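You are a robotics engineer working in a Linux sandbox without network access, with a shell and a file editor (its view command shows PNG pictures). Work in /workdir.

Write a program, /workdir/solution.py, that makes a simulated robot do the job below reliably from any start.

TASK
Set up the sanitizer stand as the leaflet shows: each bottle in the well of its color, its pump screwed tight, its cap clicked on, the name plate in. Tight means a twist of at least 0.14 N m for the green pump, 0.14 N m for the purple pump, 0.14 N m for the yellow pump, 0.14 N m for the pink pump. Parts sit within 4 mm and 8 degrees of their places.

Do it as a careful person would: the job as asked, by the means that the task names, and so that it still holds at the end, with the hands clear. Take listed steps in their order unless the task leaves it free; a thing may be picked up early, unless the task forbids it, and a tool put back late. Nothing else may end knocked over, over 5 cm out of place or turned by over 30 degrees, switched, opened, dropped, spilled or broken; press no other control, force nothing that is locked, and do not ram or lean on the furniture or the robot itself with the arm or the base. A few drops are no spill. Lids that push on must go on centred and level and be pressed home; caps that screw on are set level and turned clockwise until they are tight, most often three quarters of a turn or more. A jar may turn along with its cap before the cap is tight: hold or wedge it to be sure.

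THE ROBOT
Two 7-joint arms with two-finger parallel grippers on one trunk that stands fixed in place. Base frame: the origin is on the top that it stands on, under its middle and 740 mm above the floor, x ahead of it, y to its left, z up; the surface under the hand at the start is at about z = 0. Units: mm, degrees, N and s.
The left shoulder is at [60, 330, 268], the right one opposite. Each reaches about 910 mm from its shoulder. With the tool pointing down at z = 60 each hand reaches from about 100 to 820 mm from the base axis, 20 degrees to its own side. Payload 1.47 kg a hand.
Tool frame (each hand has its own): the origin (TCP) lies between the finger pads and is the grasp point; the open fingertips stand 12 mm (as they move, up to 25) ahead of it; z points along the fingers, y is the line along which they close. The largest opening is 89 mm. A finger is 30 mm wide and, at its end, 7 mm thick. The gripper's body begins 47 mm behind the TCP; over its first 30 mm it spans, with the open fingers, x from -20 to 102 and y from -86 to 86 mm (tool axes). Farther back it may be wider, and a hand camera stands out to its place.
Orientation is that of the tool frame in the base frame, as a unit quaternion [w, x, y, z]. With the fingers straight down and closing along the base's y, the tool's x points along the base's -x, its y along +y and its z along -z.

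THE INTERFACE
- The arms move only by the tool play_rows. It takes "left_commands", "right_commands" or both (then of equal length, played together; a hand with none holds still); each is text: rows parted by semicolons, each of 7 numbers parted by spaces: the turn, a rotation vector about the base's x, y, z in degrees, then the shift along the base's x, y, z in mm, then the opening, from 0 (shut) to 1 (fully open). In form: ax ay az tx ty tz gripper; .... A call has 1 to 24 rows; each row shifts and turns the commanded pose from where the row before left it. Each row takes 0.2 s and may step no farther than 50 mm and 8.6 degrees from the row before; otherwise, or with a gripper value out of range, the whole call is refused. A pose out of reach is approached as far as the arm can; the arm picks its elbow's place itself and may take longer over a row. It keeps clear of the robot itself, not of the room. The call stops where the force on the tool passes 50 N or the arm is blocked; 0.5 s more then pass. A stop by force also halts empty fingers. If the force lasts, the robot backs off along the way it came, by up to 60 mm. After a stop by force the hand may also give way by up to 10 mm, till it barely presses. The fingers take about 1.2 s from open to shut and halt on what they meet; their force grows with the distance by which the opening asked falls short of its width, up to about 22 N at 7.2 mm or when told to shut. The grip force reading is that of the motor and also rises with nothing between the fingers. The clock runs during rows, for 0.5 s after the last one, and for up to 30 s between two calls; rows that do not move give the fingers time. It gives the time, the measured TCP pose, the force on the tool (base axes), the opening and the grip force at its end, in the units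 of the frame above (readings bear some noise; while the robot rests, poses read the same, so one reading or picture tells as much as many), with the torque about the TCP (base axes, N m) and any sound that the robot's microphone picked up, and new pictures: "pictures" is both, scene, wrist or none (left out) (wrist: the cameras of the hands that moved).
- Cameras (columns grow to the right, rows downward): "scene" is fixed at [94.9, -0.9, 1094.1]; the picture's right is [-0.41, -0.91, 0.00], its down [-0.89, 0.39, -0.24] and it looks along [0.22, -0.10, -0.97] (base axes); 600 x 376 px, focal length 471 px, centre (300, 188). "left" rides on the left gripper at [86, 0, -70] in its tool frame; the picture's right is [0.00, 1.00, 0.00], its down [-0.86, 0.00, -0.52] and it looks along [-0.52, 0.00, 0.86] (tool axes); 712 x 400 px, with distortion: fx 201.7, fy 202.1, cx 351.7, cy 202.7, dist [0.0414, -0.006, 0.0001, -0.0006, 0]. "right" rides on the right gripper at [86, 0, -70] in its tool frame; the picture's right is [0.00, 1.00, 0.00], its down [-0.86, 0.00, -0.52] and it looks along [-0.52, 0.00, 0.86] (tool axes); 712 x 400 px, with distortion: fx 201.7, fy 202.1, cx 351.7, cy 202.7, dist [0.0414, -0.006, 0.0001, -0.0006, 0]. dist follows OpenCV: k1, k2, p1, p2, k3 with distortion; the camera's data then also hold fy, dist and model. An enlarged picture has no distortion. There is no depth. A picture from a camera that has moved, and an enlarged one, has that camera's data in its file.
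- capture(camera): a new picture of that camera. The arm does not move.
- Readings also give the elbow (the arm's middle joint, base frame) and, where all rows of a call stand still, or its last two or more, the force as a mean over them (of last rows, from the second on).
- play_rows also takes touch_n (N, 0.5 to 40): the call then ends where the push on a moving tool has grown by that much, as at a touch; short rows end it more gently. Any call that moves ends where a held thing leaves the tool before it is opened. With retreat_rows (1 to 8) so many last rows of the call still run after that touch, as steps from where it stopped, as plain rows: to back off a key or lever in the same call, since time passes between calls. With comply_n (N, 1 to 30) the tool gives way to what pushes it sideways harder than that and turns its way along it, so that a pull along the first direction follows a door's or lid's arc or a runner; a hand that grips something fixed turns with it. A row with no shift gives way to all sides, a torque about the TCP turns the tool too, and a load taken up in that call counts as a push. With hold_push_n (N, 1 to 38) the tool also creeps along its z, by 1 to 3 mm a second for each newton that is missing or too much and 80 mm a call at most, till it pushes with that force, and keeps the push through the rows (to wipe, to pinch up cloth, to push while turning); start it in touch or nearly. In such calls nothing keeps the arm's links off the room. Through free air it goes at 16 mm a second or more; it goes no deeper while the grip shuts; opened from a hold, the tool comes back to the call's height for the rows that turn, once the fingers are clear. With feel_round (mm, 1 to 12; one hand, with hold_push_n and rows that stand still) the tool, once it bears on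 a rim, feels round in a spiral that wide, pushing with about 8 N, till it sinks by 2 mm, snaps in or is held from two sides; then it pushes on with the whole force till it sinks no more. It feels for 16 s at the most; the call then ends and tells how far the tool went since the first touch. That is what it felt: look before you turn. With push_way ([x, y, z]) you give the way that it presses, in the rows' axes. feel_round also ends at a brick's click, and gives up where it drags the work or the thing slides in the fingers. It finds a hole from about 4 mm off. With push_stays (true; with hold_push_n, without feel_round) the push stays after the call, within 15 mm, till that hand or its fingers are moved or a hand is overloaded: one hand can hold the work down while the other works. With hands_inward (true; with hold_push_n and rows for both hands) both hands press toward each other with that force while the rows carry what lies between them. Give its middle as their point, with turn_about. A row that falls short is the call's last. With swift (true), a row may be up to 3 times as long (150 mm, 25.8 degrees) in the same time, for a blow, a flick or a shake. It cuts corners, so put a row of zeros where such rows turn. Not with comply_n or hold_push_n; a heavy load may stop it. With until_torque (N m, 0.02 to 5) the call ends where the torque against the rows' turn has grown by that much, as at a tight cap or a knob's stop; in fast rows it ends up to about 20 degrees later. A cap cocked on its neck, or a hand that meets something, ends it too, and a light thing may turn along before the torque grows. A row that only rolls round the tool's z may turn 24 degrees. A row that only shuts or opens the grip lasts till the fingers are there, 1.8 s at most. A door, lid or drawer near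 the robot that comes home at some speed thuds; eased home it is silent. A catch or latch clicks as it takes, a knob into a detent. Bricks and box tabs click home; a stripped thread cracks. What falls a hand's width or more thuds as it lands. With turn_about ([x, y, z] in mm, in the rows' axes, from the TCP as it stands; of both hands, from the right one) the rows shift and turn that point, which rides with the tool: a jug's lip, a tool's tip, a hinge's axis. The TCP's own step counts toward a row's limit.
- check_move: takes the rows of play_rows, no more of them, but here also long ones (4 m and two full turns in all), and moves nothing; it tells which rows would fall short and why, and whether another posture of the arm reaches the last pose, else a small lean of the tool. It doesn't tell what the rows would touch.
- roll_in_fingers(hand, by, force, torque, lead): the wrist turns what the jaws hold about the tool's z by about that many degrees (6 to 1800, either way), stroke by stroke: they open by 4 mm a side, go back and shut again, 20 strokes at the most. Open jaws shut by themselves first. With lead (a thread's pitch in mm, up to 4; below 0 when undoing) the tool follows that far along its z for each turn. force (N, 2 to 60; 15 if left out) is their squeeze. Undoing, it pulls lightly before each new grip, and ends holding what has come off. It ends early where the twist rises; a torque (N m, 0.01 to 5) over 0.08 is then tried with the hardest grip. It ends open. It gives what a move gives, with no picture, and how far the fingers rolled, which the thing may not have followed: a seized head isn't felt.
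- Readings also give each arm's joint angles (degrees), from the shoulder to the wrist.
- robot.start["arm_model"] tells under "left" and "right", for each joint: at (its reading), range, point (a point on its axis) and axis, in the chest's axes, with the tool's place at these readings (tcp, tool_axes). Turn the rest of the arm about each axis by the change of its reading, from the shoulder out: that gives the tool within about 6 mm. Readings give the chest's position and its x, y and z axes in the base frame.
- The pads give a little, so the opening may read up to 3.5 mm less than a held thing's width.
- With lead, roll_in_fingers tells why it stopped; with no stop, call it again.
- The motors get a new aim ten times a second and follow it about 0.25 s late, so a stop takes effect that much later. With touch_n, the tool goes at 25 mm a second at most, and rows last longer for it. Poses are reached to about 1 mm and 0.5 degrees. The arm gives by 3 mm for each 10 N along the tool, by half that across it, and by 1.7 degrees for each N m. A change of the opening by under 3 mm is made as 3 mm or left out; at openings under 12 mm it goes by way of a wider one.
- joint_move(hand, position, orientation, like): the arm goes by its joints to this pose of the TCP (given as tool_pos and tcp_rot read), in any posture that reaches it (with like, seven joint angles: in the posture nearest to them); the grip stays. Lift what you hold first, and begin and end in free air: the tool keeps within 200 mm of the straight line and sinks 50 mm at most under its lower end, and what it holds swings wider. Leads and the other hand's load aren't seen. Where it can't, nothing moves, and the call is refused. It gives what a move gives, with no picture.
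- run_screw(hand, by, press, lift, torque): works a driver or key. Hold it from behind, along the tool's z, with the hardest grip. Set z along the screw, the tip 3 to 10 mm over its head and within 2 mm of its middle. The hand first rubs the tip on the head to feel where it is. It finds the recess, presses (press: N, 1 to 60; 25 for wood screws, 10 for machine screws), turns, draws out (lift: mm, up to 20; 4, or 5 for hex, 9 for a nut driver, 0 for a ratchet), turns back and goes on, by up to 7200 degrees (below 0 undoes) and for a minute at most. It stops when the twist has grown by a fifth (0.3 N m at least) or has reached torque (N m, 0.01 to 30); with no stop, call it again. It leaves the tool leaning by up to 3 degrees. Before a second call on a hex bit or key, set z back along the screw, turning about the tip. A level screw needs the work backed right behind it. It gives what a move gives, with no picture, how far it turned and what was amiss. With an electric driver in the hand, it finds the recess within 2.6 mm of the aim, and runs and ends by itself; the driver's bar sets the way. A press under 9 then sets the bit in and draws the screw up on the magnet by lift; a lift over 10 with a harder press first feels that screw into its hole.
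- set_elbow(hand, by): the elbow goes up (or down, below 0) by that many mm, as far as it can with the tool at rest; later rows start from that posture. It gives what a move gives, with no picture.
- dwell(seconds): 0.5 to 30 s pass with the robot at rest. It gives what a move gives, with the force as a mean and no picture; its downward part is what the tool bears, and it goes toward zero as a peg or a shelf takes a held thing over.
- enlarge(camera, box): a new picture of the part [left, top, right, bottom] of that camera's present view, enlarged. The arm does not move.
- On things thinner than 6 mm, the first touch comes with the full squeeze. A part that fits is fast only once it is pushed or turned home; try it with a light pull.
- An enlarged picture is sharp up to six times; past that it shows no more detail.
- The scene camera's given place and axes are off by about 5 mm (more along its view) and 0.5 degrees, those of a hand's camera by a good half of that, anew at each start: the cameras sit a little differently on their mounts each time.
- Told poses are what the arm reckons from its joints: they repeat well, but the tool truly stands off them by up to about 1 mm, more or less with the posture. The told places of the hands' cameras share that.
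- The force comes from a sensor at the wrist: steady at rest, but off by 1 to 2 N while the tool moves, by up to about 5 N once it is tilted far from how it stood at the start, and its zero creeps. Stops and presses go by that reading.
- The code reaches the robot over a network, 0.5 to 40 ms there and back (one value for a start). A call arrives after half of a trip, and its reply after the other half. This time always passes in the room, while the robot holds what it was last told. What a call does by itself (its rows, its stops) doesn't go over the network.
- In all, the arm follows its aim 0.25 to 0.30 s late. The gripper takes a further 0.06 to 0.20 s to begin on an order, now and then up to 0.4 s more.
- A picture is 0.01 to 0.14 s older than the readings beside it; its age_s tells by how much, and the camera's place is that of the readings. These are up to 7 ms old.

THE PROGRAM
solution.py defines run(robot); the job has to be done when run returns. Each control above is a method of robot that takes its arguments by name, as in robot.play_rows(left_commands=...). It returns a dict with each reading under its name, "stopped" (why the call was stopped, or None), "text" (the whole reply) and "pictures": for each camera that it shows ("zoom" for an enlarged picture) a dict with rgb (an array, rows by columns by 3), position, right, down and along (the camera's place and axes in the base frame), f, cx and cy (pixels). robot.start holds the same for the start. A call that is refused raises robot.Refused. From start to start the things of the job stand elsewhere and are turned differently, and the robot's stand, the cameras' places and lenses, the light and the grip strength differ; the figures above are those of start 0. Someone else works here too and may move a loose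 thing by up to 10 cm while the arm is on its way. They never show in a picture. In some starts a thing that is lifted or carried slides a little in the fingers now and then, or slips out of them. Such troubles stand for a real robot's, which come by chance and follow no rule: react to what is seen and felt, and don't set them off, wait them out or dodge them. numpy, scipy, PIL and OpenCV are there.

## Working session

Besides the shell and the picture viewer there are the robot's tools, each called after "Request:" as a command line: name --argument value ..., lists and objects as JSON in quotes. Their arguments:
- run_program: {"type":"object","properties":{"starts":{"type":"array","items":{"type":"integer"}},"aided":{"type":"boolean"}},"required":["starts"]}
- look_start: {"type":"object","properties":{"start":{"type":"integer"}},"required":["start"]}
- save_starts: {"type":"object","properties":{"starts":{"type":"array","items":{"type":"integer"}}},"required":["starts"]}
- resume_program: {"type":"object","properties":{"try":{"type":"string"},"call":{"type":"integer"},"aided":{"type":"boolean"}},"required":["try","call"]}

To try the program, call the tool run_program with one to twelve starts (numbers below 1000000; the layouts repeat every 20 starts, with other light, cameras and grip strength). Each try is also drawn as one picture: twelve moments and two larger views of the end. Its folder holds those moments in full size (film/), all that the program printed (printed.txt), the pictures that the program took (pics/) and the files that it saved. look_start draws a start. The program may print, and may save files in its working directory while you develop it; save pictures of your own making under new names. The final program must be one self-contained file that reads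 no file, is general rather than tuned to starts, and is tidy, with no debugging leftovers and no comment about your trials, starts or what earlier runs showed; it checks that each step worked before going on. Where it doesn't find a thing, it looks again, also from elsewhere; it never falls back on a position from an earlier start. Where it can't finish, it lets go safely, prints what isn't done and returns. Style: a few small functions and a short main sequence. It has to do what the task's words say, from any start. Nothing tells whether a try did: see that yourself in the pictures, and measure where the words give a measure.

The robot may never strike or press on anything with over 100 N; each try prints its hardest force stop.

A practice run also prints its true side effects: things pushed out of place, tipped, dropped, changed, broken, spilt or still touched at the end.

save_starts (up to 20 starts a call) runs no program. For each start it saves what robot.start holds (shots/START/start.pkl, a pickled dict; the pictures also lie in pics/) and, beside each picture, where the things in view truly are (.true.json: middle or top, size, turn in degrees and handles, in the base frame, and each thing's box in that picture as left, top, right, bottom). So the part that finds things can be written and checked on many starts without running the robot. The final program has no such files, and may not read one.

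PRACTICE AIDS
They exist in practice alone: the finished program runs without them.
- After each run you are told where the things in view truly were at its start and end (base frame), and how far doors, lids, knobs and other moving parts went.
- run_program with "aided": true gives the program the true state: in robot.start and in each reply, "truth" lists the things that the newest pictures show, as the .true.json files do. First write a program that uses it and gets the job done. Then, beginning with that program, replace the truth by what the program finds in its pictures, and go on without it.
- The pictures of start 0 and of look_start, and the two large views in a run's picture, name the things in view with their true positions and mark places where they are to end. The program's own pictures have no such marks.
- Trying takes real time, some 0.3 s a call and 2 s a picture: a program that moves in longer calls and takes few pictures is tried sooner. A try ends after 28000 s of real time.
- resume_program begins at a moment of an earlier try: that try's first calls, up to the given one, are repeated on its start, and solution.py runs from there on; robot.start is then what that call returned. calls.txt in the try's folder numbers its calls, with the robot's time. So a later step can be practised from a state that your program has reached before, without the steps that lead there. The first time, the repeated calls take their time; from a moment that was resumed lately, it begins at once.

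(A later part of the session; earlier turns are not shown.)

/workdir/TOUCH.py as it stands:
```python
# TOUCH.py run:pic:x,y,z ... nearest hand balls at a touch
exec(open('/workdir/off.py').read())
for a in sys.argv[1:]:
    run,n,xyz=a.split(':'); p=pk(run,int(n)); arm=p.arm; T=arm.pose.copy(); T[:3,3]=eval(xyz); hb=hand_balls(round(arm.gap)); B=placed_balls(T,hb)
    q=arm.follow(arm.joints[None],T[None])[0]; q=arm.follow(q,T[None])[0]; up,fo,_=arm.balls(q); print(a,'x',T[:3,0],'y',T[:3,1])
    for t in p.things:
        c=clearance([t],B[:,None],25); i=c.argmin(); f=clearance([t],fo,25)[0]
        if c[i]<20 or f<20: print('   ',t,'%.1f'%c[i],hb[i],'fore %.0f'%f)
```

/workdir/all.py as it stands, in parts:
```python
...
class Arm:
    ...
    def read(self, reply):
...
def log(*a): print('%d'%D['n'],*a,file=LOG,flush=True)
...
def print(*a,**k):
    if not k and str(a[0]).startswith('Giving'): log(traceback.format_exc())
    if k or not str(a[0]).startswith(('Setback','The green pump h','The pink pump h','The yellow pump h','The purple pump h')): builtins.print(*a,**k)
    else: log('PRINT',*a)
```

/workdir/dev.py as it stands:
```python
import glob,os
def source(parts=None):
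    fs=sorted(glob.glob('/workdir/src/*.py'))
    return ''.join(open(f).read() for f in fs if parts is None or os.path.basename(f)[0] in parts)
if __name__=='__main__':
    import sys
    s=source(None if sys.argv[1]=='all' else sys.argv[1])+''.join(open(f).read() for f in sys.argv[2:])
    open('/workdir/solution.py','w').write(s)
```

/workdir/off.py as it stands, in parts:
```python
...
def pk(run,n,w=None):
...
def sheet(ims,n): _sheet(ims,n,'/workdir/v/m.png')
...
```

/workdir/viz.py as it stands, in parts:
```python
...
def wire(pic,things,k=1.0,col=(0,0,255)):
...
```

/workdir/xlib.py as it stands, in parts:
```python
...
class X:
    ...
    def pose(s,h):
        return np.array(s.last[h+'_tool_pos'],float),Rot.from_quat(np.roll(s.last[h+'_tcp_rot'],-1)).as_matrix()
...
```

Request:
run_program --starts '[1001,1004,1005,1008,1009,1013,1014,1015,1016,1017,1019]' --aided true

```text
start 1001: the program ran to its end; ended at 874 s after 541 calls; force stops 0; side effects: none; picture: runs/033_start1001/film.png
truly, at the start (base frame, mm): sanitizer stand middle [318.0, 35.0, 21.0], turned -89.0 degrees; aloe bottle middle [496.0, 455.0, 57.0], turned 88.0 degrees; lavender bottle middle [187.0, 24.0, 53.0], turned -87.0 degrees; lemon bottle middle [472.0, 362.0, 57.0], turned -172.0 degrees; rose bottle middle [164.0, 207.0, 53.0], turned 59.0 degrees; name plate middle [253.0, 350.0, 26.0], turned -90.0 degrees; green pump middle [295.0, -348.0, 18.0], turned 98.0 degrees; green dust cap middle [480.0, -181.0, 22.0], turned -110.0 degrees; purple pump middle [297.0, -284.0, 18.0], turned 103.0 degrees; purple dust cap middle [237.0, -173.0, 22.0], turned 33.0 degrees; yellow pump middle [372.0, -386.0, 17.0], turned -5.0 degrees; yellow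 dust cap middle [159.0, -80.0, 18.0], turned -160.0 degrees; pink pump middle [475.0, -267.0, 18.0], turned -135.0 degrees; pink dust cap middle [448.0, -77.0, 18.0], turned 137.0 degrees; parts tray middle [363.0, -260.0, 44.0], turned -90.0 degrees; sanitizer leaflet middle [633.0, 45.0, 133.0], turned -90.0 degrees
truly, at the end (base frame, mm): sanitizer stand middle [318.0, 35.0, 21.0], turned -89.0 degrees; aloe bottle middle [326.0, 131.0, 69.0], turned -1.0 degrees; lavender bottle middle [328.0, 67.0, 69.0], turned -1.0 degrees; lemon bottle middle [329.0, 3.0, 69.0], turned 179.0 degrees; rose bottle middle [330.0, -61.0, 69.0], turned -1.0 degrees; name plate middle [277.0, 34.0, 36.0], turned 91.0 degrees; green pump middle [326.0, 131.0, 94.0], turned -114.0 degrees; green dust cap middle [326.0, 131.0, 145.0], turned -63.0 degrees; purple pump middle [328.0, 67.0, 94.0], turned -111.0 degrees; purple dust cap middle [328.0, 67.0, 145.0], turned 19.0 degrees; yellow pump middle [329.0, 3.0, 94.0], turned -176.0 degrees; yellow dust cap middle [329.0, 3.0, 145.0], turned -98.0 degrees; pink pump middle [330.0, -61.0, 94.0], turned 172.0 degrees; pink dust cap middle [330.0, -61.0, 145.0], turned 154.0 degrees; parts tray middle [363.0, -260.0, 44.0], turned -90.0 degrees
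The stand is set up.

start 1004: the program ran to its end; ended at 1259 s after 739 calls; force stops 0; side effects: none; picture: runs/033_start1004/film.png
truly, at the start (base frame, mm): sanitizer stand middle [309.0, 96.0, 21.0], turned -99.0 degrees; aloe bottle middle [436.0, 77.0, 53.0], turned -26.0 degrees; lavender bottle middle [490.0, 399.0, 57.0], turned 126.0 degrees; lemon bottle middle [352.0, 442.0, 57.0], turned -36.0 degrees; rose bottle middle [137.0, 83.0, 53.0], turned 99.0 degrees; name plate middle [253.0, 400.0, 26.0], turned -90.0 degrees; green pump middle [283.0, -165.0, 28.0], turned 42.0 degrees; green dust cap middle [211.0, -125.0, 22.0], turned -42.0 degrees; purple pump middle [454.0, -295.0, 20.0], turned 111.0 degrees; purple dust cap middle [154.0, -194.0, 18.0], turned -5.0 degrees; yellow pump middle [458.0, -448.0, 15.0], turned -176.0 degrees; yellow dust cap middle [488.0, 7.0, 18.0], turned -51.0 degrees; pink pump middle [265.0, -29.0, 18.0], turned -1.0 degrees; pink dust cap middle [416.0, -231.0, 22.0], turned -35.0 degrees; parts tray middle [363.0, 400.0, 8.0], turned -90.0 degrees; parts tray middle [330.0, -223.0, 44.0], turned -95.0 degrees
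truly, at the end (base frame, mm): sanitizer stand middle [309.0, 96.0, 21.0], turned -99.0 degrees; aloe bottle middle [336.0, 189.0, 69.0], turned -11.0 degrees; lavender bottle middle [325.0, 126.0, 69.0], turned 169.0 degrees; lemon bottle middle [315.0, 62.0, 69.0], turned -101.0 degrees; rose bottle middle [305.0, -1.0, 69.0], turned -12.0 degrees; name plate middle [269.0, 103.0, 36.0], turned 81.0 degrees; green pump middle [336.0, 189.0, 94.0], turned 90.0 degrees; green dust cap middle [336.0, 189.0, 145.0], turned -111.0 degrees; purple pump middle [325.0, 126.0, 94.0], turned -142.0 degrees; purple dust cap middle [325.0, 126.0, 145.0], turned -44.0 degrees; yellow pump middle [315.0, 62.0, 94.0], turned 1.0 degrees; yellow dust cap middle [315.0, 62.0, 145.0], turned -30.0 degrees; pink pump middle [305.0, -1.0, 94.0], turned -47.0 degrees; pink dust cap middle [375.0, -216.0, 22.0], turned -175.0 degrees; parts tray middle [350.0, -219.0, 44.0], turned -99.0 degrees; parts tray middle [362.0, 400.0, 8.0], turned -90.0 degrees
Not done: pink cap

start 1005: the program ran to its end; ended at 1153 s after 675 calls; force stops 0; side effects: none; picture: runs/033_start1005/film.png
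truly, at the start (base frame, mm): sanitizer stand middle [265.0, 64.0, 21.0], turned -88.0 degrees; aloe bottle middle [427.0, 119.0, 53.0], turned -114.0 degrees; lavender bottle middle [85.0, 133.0, 53.0], turned -53.0 degrees; lemon bottle middle [415.0, 443.0, 57.0], turned -139.0 degrees; rose bottle middle [263.0, 286.0, 57.0], turned 19.0 degrees; name plate middle [182.0, 382.0, 26.0], turned -96.0 degrees; green pump middle [217.0, -303.0, 20.0], turned 21.0 degrees; green dust cap middle [400.0, -289.0, 22.0], turned 178.0 degrees; purple pump middle [219.0, -289.0, 23.0], turned 98.0 degrees; purple dust cap middle [177.0, -213.0, 22.0], turned -165.0 degrees; yellow pump middle [367.0, -391.0, 28.0], turned -150.0 degrees; yellow dust cap middle [86.0, -225.0, 18.0], turned 24.0 degrees; pink pump middle [420.0, -210.0, 18.0], turned 124.0 degrees; pink dust cap middle [301.0, -349.0, 22.0], turned -58.0 degrees; sanitizer leaflet middle [583.0, 45.0, 133.0], turned -90.0 degrees; parts tray middle [313.0, -260.0, 44.0], turned -90.0 degrees
truly, at the end (base frame, mm): sanitizer stand middle [265.0, 64.0, 21.0], turned -88.0 degrees; aloe bottle middle [273.0, 160.0, 69.0], turned -90.0 degrees; lavender bottle middle [276.0, 96.0, 69.0], turned -88.0 degrees; lemon bottle middle [277.0, 33.0, 69.0], turned 179.0 degrees; rose bottle middle [280.0, -31.0, 69.0], turned -91.0 degrees; name plate middle [224.0, 63.0, 36.0], turned 92.0 degrees; green pump middle [273.0, 160.0, 94.0], turned -119.0 degrees; green dust cap middle [273.0, 160.0, 145.0], turned 165.0 degrees; purple pump middle [276.0, 96.0, 94.0], turned -176.0 degrees; purple dust cap middle [276.0, 96.0, 145.0], turned 94.0 degrees; yellow pump middle [277.0, 33.0, 94.0], turned 175.0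 degrees; yellow dust cap middle [277.0, 33.0, 145.0], turned -34.0 degrees; pink pump middle [280.0, -31.0, 94.0], turned -53.0 degrees; pink dust cap middle [280.0, -31.0, 145.0], turned -44.0 degrees; parts tray middle [314.0, -260.0, 44.0], turned -90.0 degrees; parts tray middle [292.0, 371.0, 8.0], turned -96.0 degrees
The stand is set up.

start 1008: the program ran to its end; ended at 944 s after 612 calls; force stops 0; side effects: none; picture: runs/033_start1008/film.png
truly, at the start (base frame, mm): sanitizer stand middle [338.0, 95.0, 21.0], turned -90.0 degrees; aloe bottle middle [175.0, 190.0, 53.0], turned -119.0 degrees; lavender bottle middle [335.0, 355.0, 57.0], turned -111.0 degrees; lemon bottle middle [438.0, 190.0, 53.0], turned -139.0 degrees; rose bottle middle [471.0, 375.0, 57.0], turned -133.0 degrees; name plate middle [232.0, 406.0, 26.0], turned -86.0 degrees; green pump middle [280.0, -181.0, 18.0], turned -165.0 degrees; green dust cap middle [206.0, 99.0, 18.0], turned 100.0 degrees; purple pump middle [434.0, -361.0, 51.0], turned -123.0 degrees; purple dust cap middle [476.0, -193.0, 22.0], turned -140.0 degrees; yellow pump middle [470.0, -290.0, 18.0], turned -175.0 degrees; yellow dust cap middle [276.0, -380.0, 18.0], turned 180.0 degrees; pink pump middle [494.0, 6.0, 24.0], turned 93.0 degrees; pink dust cap middle [278.0, -303.0, 22.0], turned 113.0 degrees; sanitizer leaflet middle [633.0, 95.0, 133.0], turned -90.0 degrees; parts tray middle [363.0, -210.0, 44.0], turned -90.0 degrees
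truly, at the end (base frame, mm): sanitizer stand middle [338.0, 95.0, 21.0], turned -90.0 degrees; aloe bottle middle [349.0, 191.0, 69.0], turned 177.0 degrees; lavender bottle middle [349.0, 127.0, 69.0], turned 177.0 degrees; lemon bottle middle [349.0, 63.0, 69.0], turned 177.0 degrees; rose bottle middle [349.0, -1.0, 69.0], turned 178.0 degrees; name plate middle [297.0, 95.0, 36.0], turned 90.0 degrees; green pump middle [349.0, 191.0, 94.0], turned -148.0 degrees; green dust cap middle [349.0, 191.0, 145.0], turned 129.0 degrees; purple pump middle [349.0, 127.0, 94.0], turned -92.0 degrees; purple dust cap middle [349.0, 127.0, 145.0], turned -110.0 degrees; yellow pump middle [349.0, 63.0, 94.0], turned -176.0 degrees; yellow dust cap middle [349.0, 63.0, 145.0], turned -150.0 degrees; pink pump middle [349.0, -1.0, 94.0], turned 77.0 degrees; pink dust cap middle [349.0, -1.0, 145.0], turned 114.0 degrees; parts tray middle [363.0, -210.0, 44.0], turned -90.0 degrees; parts tray middle [342.0, 414.0, 8.0], turned -86.0 degrees
The stand is set up.

start 1009: the program ran to its end; ended at 1101 s after 692 calls; force stops 0; side effects: none; picture: runs/033_start1009/film.png
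truly, at the start (base frame, mm): sanitizer stand middle [332.0, -192.0, 21.0], turned -96.0 degrees; aloe bottle middle [156.0, -96.0, 53.0], turned 95.0 degrees; lavender bottle middle [294.0, 87.0, 57.0], turned 99.0 degrees; lemon bottle middle [454.0, 104.0, 57.0], turned -115.0 degrees; rose bottle middle [448.0, -209.0, 53.0], turned 86.0 degrees; name plate middle [253.0, 100.0, 26.0], turned -90.0 degrees; green pump middle [343.0, -715.0, 16.0], turned -106.0 degrees; green dust cap middle [142.0, -406.0, 18.0], turned 39.0 degrees; purple pump middle [185.0, -615.0, 18.0], turned 62.0 degrees; purple dust cap middle [449.0, -494.0, 22.0], turned 59.0 degrees; yellow pump middle [357.0, -454.0, 18.0], turned -66.0 degrees; yellow dust cap middle [226.0, -345.0, 18.0], turned 159.0 degrees; pink pump middle [491.0, -585.0, 18.0], turned -114.0 degrees; pink dust cap middle [232.0, -131.0, 18.0], turned 173.0 degrees; sanitizer leaflet middle [633.0, -205.0, 133.0], turned -90.0 degrees; parts tray middle [363.0, 100.0, 8.0], turned -90.0 degrees
truly, at the end (base frame, mm): sanitizer stand middle [332.0, -192.0, 21.0], turned -96.0 degrees; aloe bottle middle [353.0, -98.0, 69.0], turned 82.0 degrees; lavender bottle middle [347.0, -161.0, 69.0], turned -8.0 degrees; lemon bottle middle [340.0, -225.0, 69.0], turned 172.0 degrees; rose bottle middle [334.0, -289.0, 69.0], turned 82.0 degrees; name plate middle [294.0, -189.0, 36.0], turned -96.0 degrees; green pump middle [353.0, -98.0, 94.0], turned 4.0 degrees; green dust cap middle [353.0, -98.0, 145.0], turned 3.0 degrees; purple pump middle [347.0, -161.0, 94.0], turned -165.0 degrees; purple dust cap middle [347.0, -161.0, 145.0], turned 86.0 degrees; yellow pump middle [340.0, -225.0, 94.0], turned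 -34.0 degrees; yellow dust cap middle [340.0, -225.0, 145.0], turned 153.0 degrees; pink pump middle [334.0, -289.0, 94.0], turned 177.0 degrees; pink dust cap middle [334.0, -289.0, 145.0], turned 137.0 degrees; parts tray middle [347.0, -530.0, 44.0], turned -91.0 degrees
Not done: teal plate

start 1013: the program ran to its end; ended at 1020 s after 620 calls; force stops 0; side effects: none; picture: runs/033_start1013/film.png
truly, at the start (base frame, mm): sanitizer stand middle [330.0, 52.0, 21.0], turned -86.0 degrees; aloe bottle middle [411.0, 360.0, 57.0], turned 95.0 degrees; lavender bottle middle [334.0, 272.0, 57.0], turned -61.0 degrees; lemon bottle middle [431.0, 435.0, 57.0], turned 19.0 degrees; rose bottle middle [202.0, 137.0, 53.0], turned 21.0 degrees; name plate middle [230.0, 339.0, 26.0], turned -87.0 degrees; green pump middle [334.0, -288.0, 53.0], turned 125.0 degrees; green dust cap middle [450.0, 111.0, 18.0], turned -84.0 degrees; purple pump middle [500.0, -505.0, 16.0], turned 128.0 degrees; purple dust cap middle [242.0, -342.0, 22.0], turned 31.0 degrees; yellow pump middle [296.0, -227.0, 18.0], turned -155.0 degrees; yellow dust cap middle [467.0, -19.0, 18.0], turned 151.0 degrees; pink pump middle [463.0, -222.0, 18.0], turned 135.0 degrees; pink dust cap middle [195.0, -62.0, 18.0], turned -91.0 degrees; sanitizer leaflet middle [633.0, 45.0, 133.0], turned -90.0 degrees; parts tray middle [349.0, -249.0, 44.0], turned -84.0 degrees
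truly, at the end (base frame, mm): sanitizer stand middle [330.0, 52.0, 21.0], turned -86.0 degrees; aloe bottle middle [334.0, 148.0, 69.0], turned 92.0 degrees; lavender bottle middle [339.0, 85.0, 69.0], turned -88.0 degrees; lemon bottle middle [343.0, 21.0, 69.0], turned 1.0 degrees; rose bottle middle [348.0, -43.0, 69.0], turned 2.0 degrees; name plate middle [292.0, 50.0, 36.0], turned 94.0 degrees; green pump middle [334.0, 148.0, 94.0], turned 93.0 degrees; green dust cap middle [334.0, 148.0, 145.0], turned -80.0 degrees; purple pump middle [339.0, 85.0, 94.0], turned -116.0 degrees; purple dust cap middle [339.0, 85.0, 145.0], turned 6.0 degrees; yellow pump middle [343.0, 21.0, 94.0], turned 80.0 degrees; yellow dust cap middle [343.0, 21.0, 145.0], turned 170.0 degrees; pink pump middle [348.0, -43.0, 94.0], turned -127.0 degrees; pink dust cap middle [348.0, -43.0, 145.0], turned -116.0 degrees; parts tray middle [349.0, -249.0, 44.0], turned -84.0 degrees
The stand is set up.

start 1014: the program ran to its end; ended at 1126 s after 666 calls; force stops 0; side effects: none; picture: runs/033_start1014/film.png
truly, at the start (base frame, mm): sanitizer stand middle [334.0, 54.0, 21.0], turned -91.0 degrees; aloe bottle middle [331.0, 284.0, 57.0], turned -43.0 degrees; lavender bottle middle [335.0, 451.0, 57.0], turned -14.0 degrees; lemon bottle middle [488.0, 349.0, 57.0], turned -100.0 degrees; rose bottle middle [192.0, 156.0, 53.0], turned -173.0 degrees; name plate middle [248.0, 351.0, 26.0], turned -89.0 degrees; green pump middle [301.0, -294.0, 20.0], turned 0.0 degrees; green dust cap middle [483.0, 8.0, 18.0], turned -28.0 degrees; purple pump middle [246.0, -192.0, 19.0], turned -141.0 degrees; purple dust cap middle [480.0, -256.0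, 22.0], turned -17.0 degrees; yellow pump middle [425.0, -181.0, 18.0], turned 131.0 degrees; yellow dust cap middle [479.0, 79.0, 18.0], turned 146.0 degrees; pink pump middle [327.0, -285.0, 18.0], turned 18.0 degrees; pink dust cap middle [202.0, 29.0, 18.0], turned 61.0 degrees; sanitizer leaflet middle [633.0, 45.0, 133.0], turned -90.0 degrees; parts tray middle [363.0, -260.0, 44.0], turned -90.0 degrees
truly, at the end (base frame, mm): sanitizer stand middle [334.0, 54.0, 21.0], turned -91.0 degrees; aloe bottle middle [347.0, 149.0, 69.0], turned -2.0 degrees; lavender bottle middle [345.0, 86.0, 69.0], turned -93.0 degrees; lemon bottle middle [344.0, 22.0, 69.0], turned 178.0 degrees; rose bottle middle [344.0, -43.0, 69.0], turned 179.0 degrees; name plate middle [295.0, 55.0, 36.0], turned -91.0 degrees; green pump middle [347.0, 149.0, 94.0], turned -60.0 degrees; green dust cap middle [347.0, 149.0, 145.0], turned -14.0 degrees; purple pump middle [345.0, 86.0, 94.0], turned 3.0 degrees; purple dust cap middle [345.0, 86.0, 145.0], turned 27.0 degrees; yellow pump middle [344.0, 22.0, 94.0], turned 65.0 degrees; yellow dust cap middle [344.0, 22.0, 145.0], turned 129.0 degrees; pink pump middle [344.0, -43.0, 94.0], turned 98.0 degrees; pink dust cap middle [344.0, -43.0, 145.0], turned 48.0 degrees; parts tray middle [363.0, -260.0, 44.0], turned -90.0 degrees
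The stand is set up.

start 1015: the program ran to its end; ended at 1225 s after 721 calls; force stops 0; side effects: none; picture: runs/033_start1015/film.png
truly, at the start (base frame, mm): sanitizer stand middle [314.0, 107.0, 21.0], turned -91.0 degrees; lavender bottle middle [494.0, 418.0, 57.0], turned 9.0 degrees; lemon bottle middle [467.0, 344.0, 57.0], turned -99.0 degrees; rose bottle middle [328.0, 394.0, 57.0], turned 127.0 degrees; name plate middle [253.0, 400.0, 26.0], turned -90.0 degrees; green pump middle [230.0, -285.0, 38.0], turned -95.0 degrees; green dust cap middle [438.0, -438.0, 18.0], turned 148.0 degrees; purple pump middle [229.0, 10.0, 15.0], turned 155.0 degrees; purple dust cap middle [480.0, -132.0, 22.0], turned 5.0 degrees; yellow pump middle [500.0, -43.0, 15.0], turned 12.0 degrees; yellow dust cap middle [258.0, -96.0, 22.0], turned -30.0 degrees; pink pump middle [348.0, -245.0, 18.0], turned 139.0 degrees; pink dust cap middle [250.0, -295.0, 22.0], turned -24.0 degrees; parts tray middle [363.0, -210.0, 44.0], turned -90.0 degrees; sanitizer leaflet middle [633.0, 95.0, 133.0], turned -90.0 degrees; parts tray middle [363.0, 400.0, 8.0], turned -90.0 degrees
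truly, at the end (base frame, mm): sanitizer stand middle [314.0, 107.0, 21.0], turned -91.0 degrees; aloe bottle middle [328.0, 202.0, 69.0], turned 87.0 degrees; lavender bottle middle [325.0, 137.0, 69.0], turned -2.0 degrees; lemon bottle middle [324.0, 74.0, 69.0], turned -93.0 degrees; rose bottle middle [323.0, 11.0, 69.0], turned 177.0 degrees; name plate middle [273.0, 107.0, 36.0], turned 89.0 degrees; green pump middle [328.0, 202.0, 94.0], turned -81.0 degrees; green dust cap middle [328.0, 202.0, 145.0], turned -123.0 degrees; purple pump middle [325.0, 137.0, 94.0], turned -36.0 degrees; purple dust cap middle [325.0, 137.0, 145.0], turned 100.0 degrees; yellow pump middle [324.0, 74.0, 94.0], turned 32.0 degrees; yellow dust cap middle [324.0, 74.0, 145.0], turned -106.0 degrees; pink pump middle [323.0, 11.0, 94.0], turned 146.0 degrees; pink dust cap middle [323.0, 11.0, 145.0], turned -116.0 degrees; parts tray middle [363.0, -210.0, 44.0], turned -90.0 degrees; parts tray middle [363.0, 400.0, 8.0], turned -90.0 degrees
The stand is set up.

start 1016: the program ran to its end; ended at 1180 s after 686 calls; force stops 0; side effects: none; picture: runs/033_start1016/film.png
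truly, at the start (base frame, mm): sanitizer stand middle [287.0, 162.0, 21.0], turned -91.0 degrees; aloe bottle middle [427.0, 260.0, 53.0], turned 108.0 degrees; lavender bottle middle [220.0, 569.0, 57.0], turned 90.0 degrees; lemon bottle middle [399.0, 363.0, 57.0], turned 18.0 degrees; rose bottle middle [416.0, 86.0, 53.0], turned -2.0 degrees; name plate middle [178.0, 461.0, 26.0], turned -91.0 degrees; green pump middle [241.0, -120.0, 20.0], turned -50.0 degrees; green dust cap middle [410.0, -198.0, 22.0], turned 102.0 degrees; purple pump middle [183.0, -219.0, 18.0], turned 79.0 degrees; purple dust cap middle [384.0, -288.0, 22.0], turned 159.0 degrees; yellow pump middle [209.0, -281.0, 20.0], turned 52.0 degrees; yellow dust cap middle [399.0, -102.0, 22.0], turned 82.0 degrees; pink pump middle [289.0, -50.0, 18.0], turned 38.0 degrees; pink dust cap middle [88.0, 114.0, 18.0], turned 169.0 degrees; parts tray middle [304.0, -183.0, 44.0], turned -92.0 degrees; sanitizer leaflet middle [583.0, 145.0, 133.0], turned -90.0 degrees
truly, at the end (base frame, mm): sanitizer stand middle [287.0, 162.0, 21.0], turned -91.0 degrees; aloe bottle middle [299.0, 258.0, 69.0], turned 177.0 degrees; lavender bottle middle [298.0, 193.0, 69.0], turned -2.0 degrees; lemon bottle middle [297.0, 130.0, 69.0], turned -3.0 degrees; rose bottle middle [297.0, 66.0, 69.0], turned -3.0 degrees; name plate middle [246.0, 162.0, 36.0], turned 89.0 degrees; green pump middle [299.0, 258.0, 94.0], turned 180.0 degrees; green dust cap middle [299.0, 258.0, 145.0], turned 161.0 degrees; purple pump middle [298.0, 193.0, 94.0], turned -130.0 degrees; purple dust cap middle [298.0, 193.0, 145.0], turned -97.0 degrees; yellow pump middle [297.0, 130.0, 94.0], turned -52.0 degrees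; yellow dust cap middle [297.0, 130.0, 145.0], turned -129.0 degrees; pink pump middle [297.0, 66.0, 94.0], turned -176.0 degrees; pink dust cap middle [297.0, 66.0, 145.0], turned -131.0 degrees; parts tray middle [304.0, -183.0, 44.0], turned -92.0 degrees; parts tray middle [288.0, 460.0, 8.0], turned -91.0 degrees
The stand is set up.

start 1017: the program ran to its end; ended at 998 s after 570 calls; force stops 0; side effects: none; picture: runs/033_start1017/film.png
truly, at the start (base frame, mm): sanitizer stand middle [304.0, -57.0, 21.0], turned -92.0 degrees; aloe bottle middle [81.0, 226.0, 53.0], turned 142.0 degrees; lavender bottle middle [418.0, 57.0, 53.0], turned -136.0 degrees; lemon bottle middle [407.0, 351.0, 57.0], turned -132.0 degrees; rose bottle middle [439.0, -43.0, 53.0], turned 142.0 degrees; name plate middle [203.0, 250.0, 26.0], turned -90.0 degrees; green pump middle [429.0, -264.0, 20.0], turned -136.0 degrees; green dust cap middle [194.0, -366.0, 22.0], turned 1.0 degrees; purple pump middle [496.0, -86.0, 47.0], turned -158.0 degrees; purple dust cap middle [415.0, -370.0, 22.0], turned 155.0 degrees; yellow pump middle [328.0, -489.0, 73.0], turned -113.0 degrees; yellow dust cap middle [298.0, -573.0, 18.0], turned -45.0 degrees; pink pump middle [244.0, -55.0, 42.0], turned 88.0 degrees; pink dust cap middle [274.0, -305.0, 22.0], turned -107.0 degrees; sanitizer leaflet middle [583.0, -55.0, 133.0], turned -90.0 degrees; parts tray middle [292.0, -362.0, 44.0], turned -89.0 degrees
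truly, at the end (base frame, mm): sanitizer stand middle [304.0, -57.0, 21.0], turned -92.0 degrees; aloe bottle middle [318.0, 39.0, 69.0], turned -94.0 degrees; lavender bottle middle [315.0, -25.0, 69.0], turned -93.0 degrees; lemon bottle middle [315.0, -88.0, 69.0], turned 179.0 degrees; rose bottle middle [312.0, -153.0, 69.0], turned 86.0 degrees; name plate middle [263.0, -56.0, 36.0], turned -92.0 degrees; green pump middle [318.0, 39.0, 94.0], turned 52.0 degrees; green dust cap middle [318.0, 39.0, 145.0], turned 180.0 degrees; purple pump middle [315.0, -25.0, 94.0], turned 173.0 degrees; purple dust cap middle [315.0, -25.0, 145.0], turned -146.0 degrees; yellow pump middle [315.0, -88.0, 94.0], turned -34.0 degrees; yellow dust cap middle [315.0, -88.0, 145.0], turned 47.0 degrees; pink pump middle [312.0, -153.0, 94.0], turned -117.0 degrees; pink dust cap middle [312.0, -153.0, 145.0], turned -93.0 degrees; parts tray middle [292.0, -362.0, 44.0], turned -89.0 degrees
The stand is set up.

start 1019: the program ran to its end; ended at 1015 s after 623 calls; force stops 0; side effects: none; picture: runs/033_start1019/film.png
truly, at the start (base frame, mm): sanitizer stand middle [338.0, -5.0, 21.0], turned -90.0 degrees; aloe bottle middle [337.0, 361.0, 57.0], turned 75.0 degrees; lavender bottle middle [187.0, 17.0, 53.0], turned 51.0 degrees; lemon bottle middle [457.0, 30.0, 53.0], turned -130.0 degrees; rose bottle middle [120.0, 214.0, 53.0], turned 41.0 degrees; name plate middle [253.0, 300.0, 26.0], turned -90.0 degrees; green pump middle [335.0, -284.0, 20.0], turned 106.0 degrees; green dust cap middle [123.0, -174.0, 18.0], turned -102.0 degrees; purple pump middle [506.0, -315.0, 18.0], turned -10.0 degrees; purple dust cap middle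 [465.0, -111.0, 18.0], turned -92.0 degrees; yellow pump middle [208.0, -101.0, 24.0], turned 25.0 degrees; yellow dust cap middle [459.0, -214.0, 22.0], turned 110.0 degrees; pink pump middle [458.0, -441.0, 28.0], turned -12.0 degrees; pink dust cap middle [218.0, -63.0, 18.0], turned 152.0 degrees; parts tray middle [363.0, -310.0, 44.0], turned -90.0 degrees; sanitizer leaflet middle [633.0, -5.0, 133.0], turned -90.0 degrees
truly, at the end (base frame, mm): sanitizer stand middle [338.0, -5.0, 21.0], turned -90.0 degrees; aloe bottle middle [350.0, 91.0, 69.0], turned -2.0 degrees; lavender bottle middle [349.0, 27.0, 69.0], turned 88.0 degrees; lemon bottle middle [349.0, -37.0, 69.0], turned -92.0 degrees; rose bottle middle [349.0, -101.0, 69.0], turned -2.0 degrees; name plate middle [297.0, -5.0, 36.0], turned -90.0 degrees; green pump middle [350.0, 91.0, 94.0], turned 3.0 degrees; green dust cap middle [350.0, 91.0, 145.0], turned -11.0 degrees; purple pump middle [349.0, 27.0, 94.0], turned 109.0 degrees; purple dust cap middle [349.0, 27.0, 145.0], turned -62.0 degrees; yellow pump middle [349.0, -37.0, 94.0], turned 153.0 degrees; yellow dust cap middle [349.0, -37.0, 145.0], turned 145.0 degrees; pink pump middle [349.0, -101.0, 94.0], turned 83.0 degrees; pink dust cap middle [349.0, -101.0, 145.0], turned 131.0 degrees; parts tray middle [363.0, -310.0, 44.0], turned -90.0 degrees
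The stand is set up.
```

```bash
cd /workdir && cat > SB <<'E'
#!/bin/bash
cd /workdir; for d in runs/$1*; do echo -n "== ${d#*start}: "; grep "SETBACK\|Traceback" $d/log.txt | grep -v dropped | sed 's/  */ /g; s/SETBACK //; s/there is no room for the fingers at the/noroom/; s/the fingers did not get the/missed/; s/something has been moved/moved/' | cut -c1-70 | tr '\n' ';' ; echo " touches6: $(grep -c 'play 6.*touch' $d/log.txt) lowerings: $(grep -c 'play 4.*touch' $d/log.txt)"; done
E
chmod +x SB; ./SB 033; export X="PRINT\|let_go\|advance"; ./G 033_start1009 560 700 | head -50
```

```text
== 1001:  touches6: 0 lowerings: 13
== 1004: 496 take missed pink cap;519 take missed pink cap;538 take missed pink cap;554 take moved;569 take moved;582 take moved;595 take moved;608 take moved;621 take moved;642 take missed pink cap;661 take missed pink cap;675 take missed pink cap;694 take the left arm has no free way; touches6: 5 lowerings: 13
== 1005: 204 take moved;408 take moved;590 take missed pink cap;608 take missed pink cap; touches6: 3 lowerings: 21
== 1008: 593 insert the teal plate is not in its place; touches6: 0 lowerings: 15
== 1009: 484 take missed purple cap;588 insert the teal plate is not in its place;608 make_room noroom teal plate;614 make_room noroom teal plate;623 make_room noroom teal plate;629 make_room noroom teal plate;635 make_room noroom teal plate;641 make_room noroom teal plate;647 make_room noroom teal plate;653 make_room noroom teal plate;659 make_room noroom teal plate;665 make_room noroom teal plate;671 make_room noroom teal plate; touches6: 0 lowerings: 15
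== 1013:  touches6: 0 lowerings: 19
== 1014: 297 take missed green pump;574 insert stopped in row 15 (left hand): the held thing left the tool;590 take moved; touches6: 0 lowerings: 19
== 1015: 124 insert stopped in row 8 (left hand): the held thing left the tool;;307 take missed pink pump; touches6: 0 lowerings: 16
== 1016: 343 insert the yellow pump does not go in;368 take moved;477 take moved; touches6: 1 lowerings: 17
== 1017: 272 take moved; touches6: 1 lowerings: 15
== 1019: 396 insert stopped in row 10 (left hand): the held thing left the tool;564 take missed pink cap; touches6: 0 lowerings: 14
562 fit check purple cap q 0.80 n 24 [0 0 0.1 -0.1 -0.2 0.] at [346.6 -161.5 126.5] err [-0.4 -0.5 -0.5]
564 take teal plate left cost 10.0 tilt 0 slant 0 [252.7 99.3 125.] [252.7 99.3 55.] [982s sim 902]
570 fit take teal plate q 0.62 n 48 [-0.1 0.2 -0.8 0.1 0.6 0.2] at [252.7 99.8 4.3] err [-0.2 -0.1 -1.7]
575 insert left [996s sim 920]
579 fit measure_hold teal plate q 0.74 n 15 [0 -0.2 0 -0.2 0 0.1] at [287.2 -187.1 84.9] err [0.1 0.1 -2.2] tilt 6
581 fit aim stand q 0.77 n 623 [0 0 0 0.2 0.5 -0.] at [343.7 -192.7 0.] err [0.8 0.4 0.]
584  l play 4 [289.3 -187.9 65.4] gap 4.1 F [-0.5 0.9 0.9] touch 
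588 fit check teal plate q 0.46 n 28 [0 0 -5.5 -2.7 3.1 0.] at [291.3 -184.5 16.] err [-2.7 4.5 -0.]
588 SETBACK insert the teal plate is not in its place
588 find ('plate', 'teal') [1017s sim 937]
598 fit find teal plate q 0.58 n 56 [-0.1 -0.4 -0.2 -0.2 0.4 -0.3] at [293.8 -187.3 15.7] err [-0.4 1.7 -0.3]
602 fit find teal plate q 0.63 n 86 [-0.8 -0.4 0 -0.4 -0.2 -2.1] at [293.6 -187.9 13.9] err [-0.5 1.4 -2.1]
606 make_room teal plate [1065s sim 985]
608 SETBACK make_room there is no room for the fingers at the teal plate
608 find ('plate', 'teal') [1076s sim 993]
614 fit find teal plate q 0.23 n 64 [19.9 15.4 -32.2 6.2 3.8 6.1] at [136.1 -82 188.4] err [-172.9 108.5 139.2]
614 make_room teal plate [1089s sim 1004]
614 SETBACK make_room there is no room for the fingers at the teal plate
614 find ('plate', 'teal') [1089s sim 1004]
620 fit find teal plate q 0.65 n 23 [0.1 0 0.5 0.3 -0.1 0.2] at [290.7 -185 30.4] err [11.2 2.9 -19.3]
623 fit find teal plate q 0.69 n 52 [-0.6 0 0.3 1.1 -0.5 -1.1] at [291.5 -185.4 29.1] err [12 2.3 -20.6]
623 make_room teal plate [1103s sim 1016]
623 SETBACK make_room there is no room for the fingers at the teal plate
623 find ('plate', 'teal') [1103s sim 1016]
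629 fit find teal plate q 0.65 n 32 [-0.1 0.1 -0.2 -0.3 -0.2 -0.1] at [291.2 -185.6 29.4] err [11.7 2 -20.3]
629 make_room teal plate [1112s sim 1022]
629 SETBACK make_room there is no room for the fingers at the teal plate
629 find ('plate', 'teal') [1112s sim 1022]
635 fit find teal plate q 0.68 n 22 [0.1 0 0.2 -0.2 -0.1 -0.] at [290.9 -185.8 29.4] err [11.4 1.9 -20.3]
635 make_room teal plate [1119s sim 1028]
635 SETBACK make_room there is no room for the fingers at the teal plate
635 find ('plate', 'teal') [1119s sim 1028]
641 fit find teal plate q 0.71 n 22 [0.2 0 0 -0.1 -0.1 -0.1] at [290.8 -185.8 29.4] err [11.3 1.9 -20.3]
641 make_room teal plate [1127s sim 1035]
641 SETBACK make_room there is no room for the fingers at the teal plate
641 find ('plate', 'teal') [1127s sim 1035]
647 fit find teal plate q 0.71 n 22 [0.2 0 0.1 -0.1 -0.1 -0.1] at [290.7 -185.9 29.7] err [11.2 2 -20.1]
647 make_room teal plate [1135s sim 1042]
647 SETBACK make_room there is no room for the fingers at the teal plate
647 find ('plate', 'teal') [1135s sim 1042]
653 fit find teal plate q 0.72 n 22 [0.1 0 0.1 0.2 0.1 0.] at [290.9 -185.8 30.] err [11.4 2.1 -19.8]
653 make_room teal plate [1143s sim 1048]
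653 SETBACK make_room there is no room for the fingers at the teal plate
653 find ('plate', 'teal') [1143s sim 1048]
659 fit find teal plate q 0.69 n 21 [0 0 0.1 -0.6 0 -0.2] at [290.3 -185.8 29.8] err [10.8 2.1 -19.9]
659 make_room teal plate [1151s sim 1055]
659 SETBACK make_room there is no room for the fingers at the teal plate
659 find ('plate', 'teal') [1151s sim 1055]
665 fit find teal plate q 0.65 n 21 [-0.1 0 -0.1 0 0.1 -0.] at [290.3 -185.7 30.] err [10.8 2.2 -19.7]
665 make_room teal plate [1160s sim 1061]
```

```bash
cd /workdir && grep -h "fit check teal" runs/027*/log.txt runs/03[23]*/log.txt | sed 's/  */ /g; s/fit check teal plate//; s/at .*err/err/; s/\[ 0. 0. //; s/-0\. /0 /g' | tr '\n' ';'; python3 - <<'E'
import cv2,numpy as np,glob
fs=[glob.glob(f'/workdir/runs/033_start{r}/f{n:04d}plate.jpg') for r,n in((1009,570),(1009,579),(1009,588),(1009,598),(1009,602),(1009,614),(1009,620),(1009,623),(1008,593),(1008,599))]
ims=[cv2.imread(f[0]) if f else np.zeros((300,300,3),np.uint8) for f in fs]; cv2.imwrite('/workdir/v/m.png',np.vstack([np.hstack(ims[:5]),np.hstack(ims[5:])]))
E
```

```text
622  q 0.59 n 28 [0 0. 0.1 0.6 0.1 0. ] err [ 0.2 0 0. ];631  q 0.38 n 38 [ 0. 0 -1.5 -1.7 0. 0 ] err [-1.8 -0.2 0. ];584  q 0.65 n 14 0. 0.7 0.1 0 ] err [-0.6 0.8 0. ];540  q 0.53 n 28 [ 0. 0 -1.1 -2.9 0.1 0 ] err [-1.1 -0.9 0. ] tilt 7;626  q 0.77 n 27 [0 0 0.3 -2.8 0 0 ] err [-1.3 1. 0. ] tilt 7;637  q 0.64 n 15 0. 0.7 0.2 0 ] err [-0.8 -0.1 0. ];604  q 0.64 n 23 [ 0. 0 0.7 -3.4 -5.2 0 ] err [-1.9 -6.2 0. ] tilt 7;604  q 0.59 n 24 [ 0. 0 0.4 -3.5 -4.7 0 ] err [-2.2 -5.1 0. ] tilt 7;582  q 0.69 n 22 [0 0. 0.1 0.8 -0.2 0 ] err [-0.3 -0.7 0 ];552  q 0.39 n 18 [0 0. 0.1 0.5 0 0. ] err [-0.1 0.8 0. ];537  q 0.53 n 20 [0 0. 0.1 0.7 -0.2 0 ] err [0.1 0.3 0. ];543  q 0.41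 n 41 [ 0. 0 -1.6 -1. 0. 0 ] err [-1. 0.5 0. ];822  q 0.79 n 27 [0 0 0.5 -1.5 -0.1 0 ] err [-0.5 1.1 0. ] tilt 7;835  q 0.36 n 34 [ 0. 0 -1.1 -2.4 0.4 0 ] err [-1. 1.2 0. ] tilt 7;844  q 0.51 n 22 [0 0. -0.1 0.6 0 0. ] err [-0.8 1.1 0. ];1001  q 0.29 n 22 [0 0 0.6 -1. 0. 0 ] err [1.9 0.3 0. ] tilt 7;1010  q 0.21 n 59 [ 0. 0 -0.1 -1.9 -0.3 0. ] err [ 1. 0 0.] tilt 7;896  q 0.59 n 27 [0 0 0 -3. 0.5 0 ] err [-1.3 -0.9 0. ] tilt 7;863  q 0.68 n 28 [ 0. 0 0. -3.1 0 0 ] err [-0.6 1.1 0. ] tilt 7;871  q 0.36 n 47 [ 0. 0 -1.5 -2.8 0. 0 ] err [-0.5 1.2 0. ] tilt 7;534  q 0.79 n 26 [ 0. 0 -0.2 -3. -0.4 0 ] err [-1.5 -0.1 0. ] tilt 7;720  q 0.69 n 12 [0 0 1. -1.6 0.3 0 ] err [0.2 0.3 0. ] tilt 7;666  q 0.60 n 24 1. -3.9 -6. 0 ] err [-1.4 -6.2 0. ] tilt 7;593  q 0.65 n 24 0.9 -4. -7.6 0 ] err [-1.2 -6.8 0. ] tilt 7;611  q 0.44 n 59 [ 0. 0 -0.2 -1.7 -0.3 0 ] err [-3.3 -0.7 -1.7] tilt 7;588  q 0.46 n 28 [0 0. -5.5 -2.7 3.1 0. ] err [-2.7 4.5 0 ];611  q 0.83 n 26 [0 0. -0.2 0.6 0 0. ] err [ 0.3 -0.9 0. ];656  q 0.42 n 25 [0 0. -0.1 0.2 0.1 0 ] err [-0.2 -0.9 0. ];713  q 0.79 n 28 [0 0. -0.1 -2.9 2.9 0. ] err [-1.2 2.9 0. ] tilt 7;679  q 0.70 n 28 [0 0 0 -2.6 0. 0 ] err [-0.6 0.2 0. ] tilt 7;559  q 0.47 n 29 0.5 -4.7 -4.8 0 ] err [-3. -4.6 0. ] tilt 7;616  q 0.56 n 20 [ 0. 0 0. -1.9 0 0 ] err [-0.5 0.2 0. ] tilt 7;
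```

View /workdir/v/m.png

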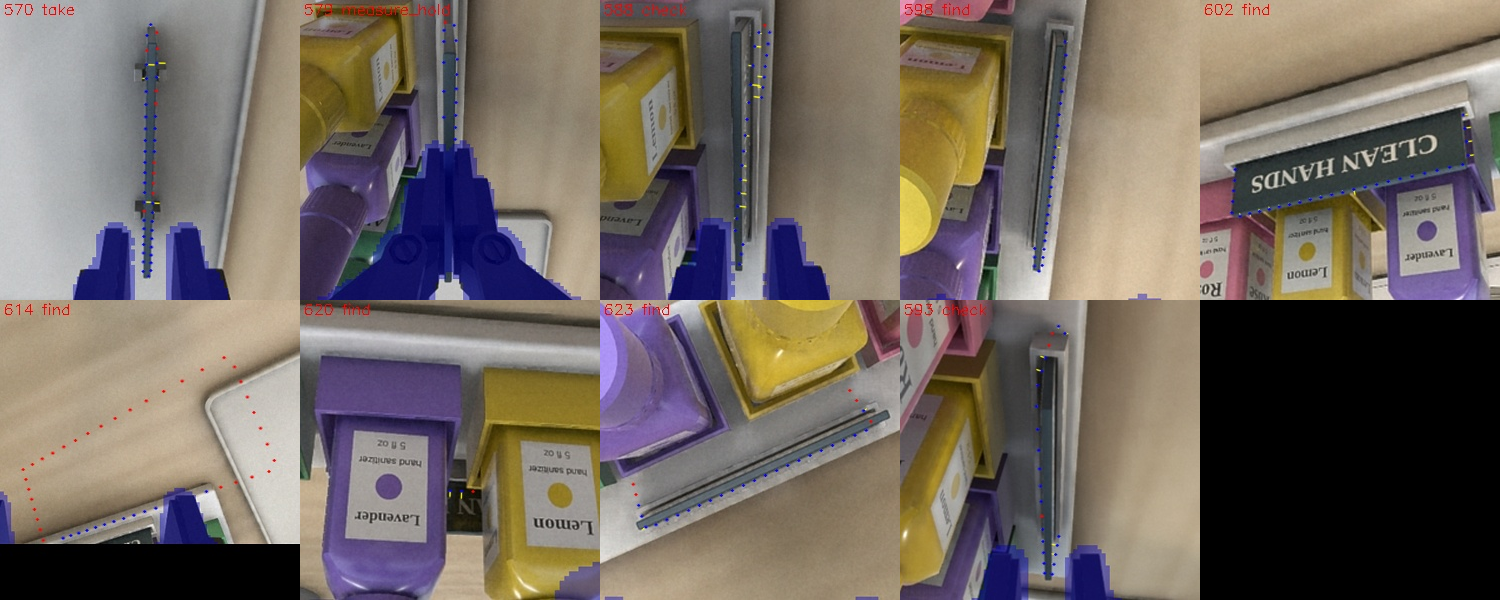

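```bash
cd /workdir && export X="PRINT\|let_go\|advance\| find ("; ./G 033_start1004 478 570 | head -40; ./G 033_start1005 572 625 | head -20
```

```text
478 fit aim stand q 0.86 n 956 [0 0 0.3 -0.3 -0.3 0.] at [319.5 94.2 0.] err [-0.4 -0.1 0.]
481  r play 4 [314.4 62.9 164.3] gap 30.4 F [0.1 0.4 0.9] touch 
482  r play 20 [314.8 63.1 163.2] gap 30.4 F [1 0.1 1.4] heard: snap | touch snap
486 fit check yellow cap q 0.83 n 19 [0 0 0 0 -0.4 0.] at [314.4 62.1 126.5] err [-0.6 0.1 -0.5]
487 take pink cap right cost 5.2 tilt 15 slant 15 [419.5 -231.4 164.4] [419.5 -231.4 39.4] [928s sim 799]
491 fit take pink cap q 0.87 n 34 [0 0 0 0.3 0.1 0.] at [416.4 -230.4 4.] err [0.4 0.6 0.]
496  r play [419.5 -231.4 164.5] gap 0.0 F [-0.6 0.7 0.] heard: thud | the held thing left the tool thud
496 SETBACK take the fingers did not get the pink cap
502 fit find pink cap q 0.09 n 38 [-0.2 0 0 0.3 1.2 -0.1] at [416.3 -229.2 129.1] err [62.3 -11.2 125.1] tilt 180
506 fit find pink cap q 0.07 n 53 [-0.2 0 0 0.3 1.2 -0.1] at [416.3 -229.2 129.1] err [62.3 -11.2 125.1] tilt 180
506 make_room pink cap [963s sim 830]
509 take pink cap left cost 13.1 tilt 135 slant 45 [305.8 -190.3 177.5] [340.4 -210.3 37.5] [980s sim 841]
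514 fit take pink cap q 0.84 n 35 [0 0 -0.8 3.5 -1.3 0.] at [357.3 -219.4 39.] err [3.3 -1.4 -1.] tilt 180
517  l play 6 [343.7 -211.8 47.4] gap 41.5 F [0.1 -0.7 -0.7] touch 
519 SETBACK take the fingers did not get the pink cap
527 fit find pink cap q 0.53 n 70 [0.4 -0.3 1.2 17.8 3.7 1.9] at [375.1 -215.7 40.9] err [0.2 0.4 0.9] tilt 180
530 fit find pink cap q 0.67 n 105 [0.9 -0.2 -1.5 17.8 3.4 1.7] at [375 -216 40.7] err [0.1 0.3 0.7] tilt 180
530 make_room pink cap [1016s sim 883]
531 take pink cap right cost 16.5 tilt 135 slant 45 [430.5 -216 177.5] [390.5 -216 37.5] [1025s sim 888]
535 fit take pink cap q 0.85 n 35 [0 0 0 -1.4 0.4 0.] at [373.6 -215.5 39.] err [-1.4 0.5 -1.] tilt 180
536  r play 6 [430.6 -215.8 102.2] gap 41.5 F [-1.3 1 -0.6] touch 
538 SETBACK take the fingers did not get the pink cap
544 fit find pink cap q 0.57 n 62 [0.2 -0.3 0 0.3 0.6 0.3] at [373.9 -214.9 39.3] err [-1 1.1 -0.7] tilt 180
547 fit find pink cap q 0.66 n 97 [-0.2 -0.7 0.1 0.9 -0.5 1.3] at [374.5 -216.1 40.3] err [-0.3 -0.1 0.3] tilt 180
547 make_room pink cap [1048s sim 913]
548 take pink cap right cost 11.1 tilt 120 slant 60 [431.4 -231.3 172.9] [392.8 -221 32.9] [1057s sim 918]
554 fit take pink cap q 0.13 n 20 [0 0 0 0.3 0.1 -0.] at [374.8 -216 39.] err [-0.2 0 -1.] tilt 180
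554 SETBACK take something has been moved
561 fit find pink cap q 0.72 n 70 [0.1 -0.5 0 0.8 0.8 1.5] at [375.3 -215.3 40.5] err [0.5 0.7 0.5] tilt 180
561 make_room pink cap [1082s sim 943]
562 take pink cap right cost 17.0 tilt 120 slant 60 [432.2 -230.5 172.9] [393.6 -220.2 32.9] [1094s sim 948]
569 fit take pink cap q 0.13 n 20 [0 0 0 -0.1 0 0.] at [375.2 -215.3 39.] err [0.2 0.7 -1.] tilt 180
569 SETBACK take something has been moved
574  r play 4 [286.4 36.3 159.7] gap 30.8 F [-2.3 1.1 -2.] touch 
575  r play 20 [287.1 36.5 158.5] gap 30.8 F [-2.4 0.8 -1.4] heard: snap | touch snap
580 fit check yellow cap q 0.78 n 24 [0 0 0 -0.2 -0.6 0.] at [277.2 32.4 126.5] err [0.2 -0.6 -0.5]
581 take pink cap right cost 10.2 tilt 15 slant 15 [305.9 -348.9 174.2] [305.9 -348.9 49.2] [1098s sim 990]
585 fit take pink cap q 0.78 n 11 [0 0 0 -0.4 0.4 0.] at [300.9 -348.6 4.] err [-0.1 0.4 0.]
587  r play 6 [306 -348.9 56.8] gap 40.9 F [-0.7 0.8 -1.3] touch 
590 SETBACK take the fingers did not get the pink cap
596 fit find pink cap q 0.89 n 64 [-0.2 0.1 0 -0.1 0.7 0.7] at [301.1 -348.3 4.7] err [-0.8 0.8 0.7]
597 take pink cap right cost 10.4 tilt 15 slant 15 [305.8 -348.3 174.2] [305.8 -348.3 49.2] [1128s sim 1019]
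602 fit take pink cap q 0.86 n 32 [0 0 0 0.9 -0.7 0.] at [302.1 -348.9 4.] err [0.1 0.1 0.]
605  r play 6 [306 -349.8 54.9] gap 40.9 F [-1.9 0.8 0.] touch 
608 SETBACK take the fingers did not get the pink cap
614 fit find pink cap q 0.91 n 59 [0 0.6 0 0.6 0.4 0.1] at [302.7 -348.5 4.1] err [0.9 0.5 0.1]
615 take pink cap right cost 5.9 tilt 0 slant 0 [302.7 -348.5 164.9] [302.7 -348.5 39.9] [1159s sim 1054]
619 fit take pink cap q 0.81 n 15 [0 0 0 -0.8 0.1 0.] at [301.9 -348.4 4.] err [-0.1 0.6 0.]
622  r play 6 [302.8 -348.4 40.9] gap 40.9 F [-3.4 1 4.6] touch 
625 insert right [1174s sim 1072]
```

```bash
cd /workdir && grep -B1 -h "play 6.*touch" runs/033_start101[67]/log.txt | cut -c1-110; python3 TOUCH.py 033_start1004:514:324,-200.5,47.4 033_start1004:514:343.7,-211.8,47.4 033_start1005:585:306,-348.9,55 033_start1005:619:302.8,-348.4,40.9; grep -h "^51[5-8] " runs/033_start1004/all.txt | cut -c1-100; python3 - <<'E'
exec(open('/workdir/off.py').read())
ps=[pk('033_start1004',513),pk('033_start1005',584)]
for p in ps: print(p.by['rack',None].pose[:2].ravel())
sheet([wire(p,[p.by['rack',None],p.by['cap','pink']],1.0) for p in ps],2)
E
```

```text
583   fit take purple cap q 0.84 n 17 [ 0.   0.   0.   0.3 -0.3  0. ] at [ 384.2 -287.5    4. ] err [0.2 0.5 0
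586   . r play 6 [ 383.5 -287.    41.5] gap 40.9 F [0.  0.2 1. ] T -0.02 0.02 0.000 stopped in row 1 (right ha
--
519   fit take pink cap q 0.00 n 0 [0. 0. 0. 0. 0. 0.] at [ 273.5 -306.3    4. ] err [-0.5 -1.3  0. ]
521   . r play 6 [ 277.9 -306.7   50.1] gap 41.2 F [-0.8 -1.1  0.9] T 0.15 -0.04 -0.030 stopped in row 1 (righ
033_start1004:514:324,-200.5,47.4 x [-0.6  0.4 -0.7] y [0.5 0.9 0. ]
    wall 19.4 [ 93.   0. -81.  20.] fore 25
    rack 14.8 [ -8.   32.  -22.1   7. ] fore 25
    pink cap 8.0 [-12.  -24.5  20.4   3.5] fore 25
033_start1004:514:343.7,-211.8,47.4 x [-0.6  0.4 -0.7] y [0.5 0.9 0. ]
    wall 19.4 [ 93.   0. -81.  20.] fore 25
    rack 0.5 [  0.   54.2 -46.8   8. ] fore 25
    pink cap 5.5 [  0.  -24.5  20.4   3.5] fore 25
033_start1005:585:306,-348.9,55 x [ 1.   0.  -0.3] y [ 0. -1. -0.]
    rack 1.9 [  8.   31.5 -22.    7. ] fore 25
    pink cap 5.4 [ 0.  24.  20.5  3.5] fore 25
033_start1005:619:302.8,-348.4,40.9 x [ 1.  0. -0.] y [-0. -1. -0.]
    wall 16.8 [12.  24.  20.5  3.5] fore 25
    rack 7.0 [ 11.   32.8 -57.   10. ] fore 25
    pink cap 5.3 [ 0.  24.  20.5  3.5] fore 25
515 l play 6 [ 309.8 -191.1   47. ] gap 41.5 F [-0.3 -0.4 -0.3] T [0.04, -0.09, 0.06] 
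516 l play 6 [ 342.6 -211.6   48.2] gap 41.5 F [-2.1 -0.5 -0.4] T [0.02, -0.16, 0.17] 
517 l play 6 [ 343.7 -211.8   47.4] gap 41.5 F [ 0.1 -0.7 -0.7] T [0.05, -0.08, 0.07] stopped in row
518 l play [ 343.7 -211.9   47.5] gap 41.5 F [ 0.1 -0.5 -0.6] T [0.03, -0.08, 0.04] 
[  -0.1    1.    -0.   329.2   -1.    -0.1   -0.  -225.5]
[   0.     1.     0.   313.1   -1.     0.    -0.  -262.3]
```

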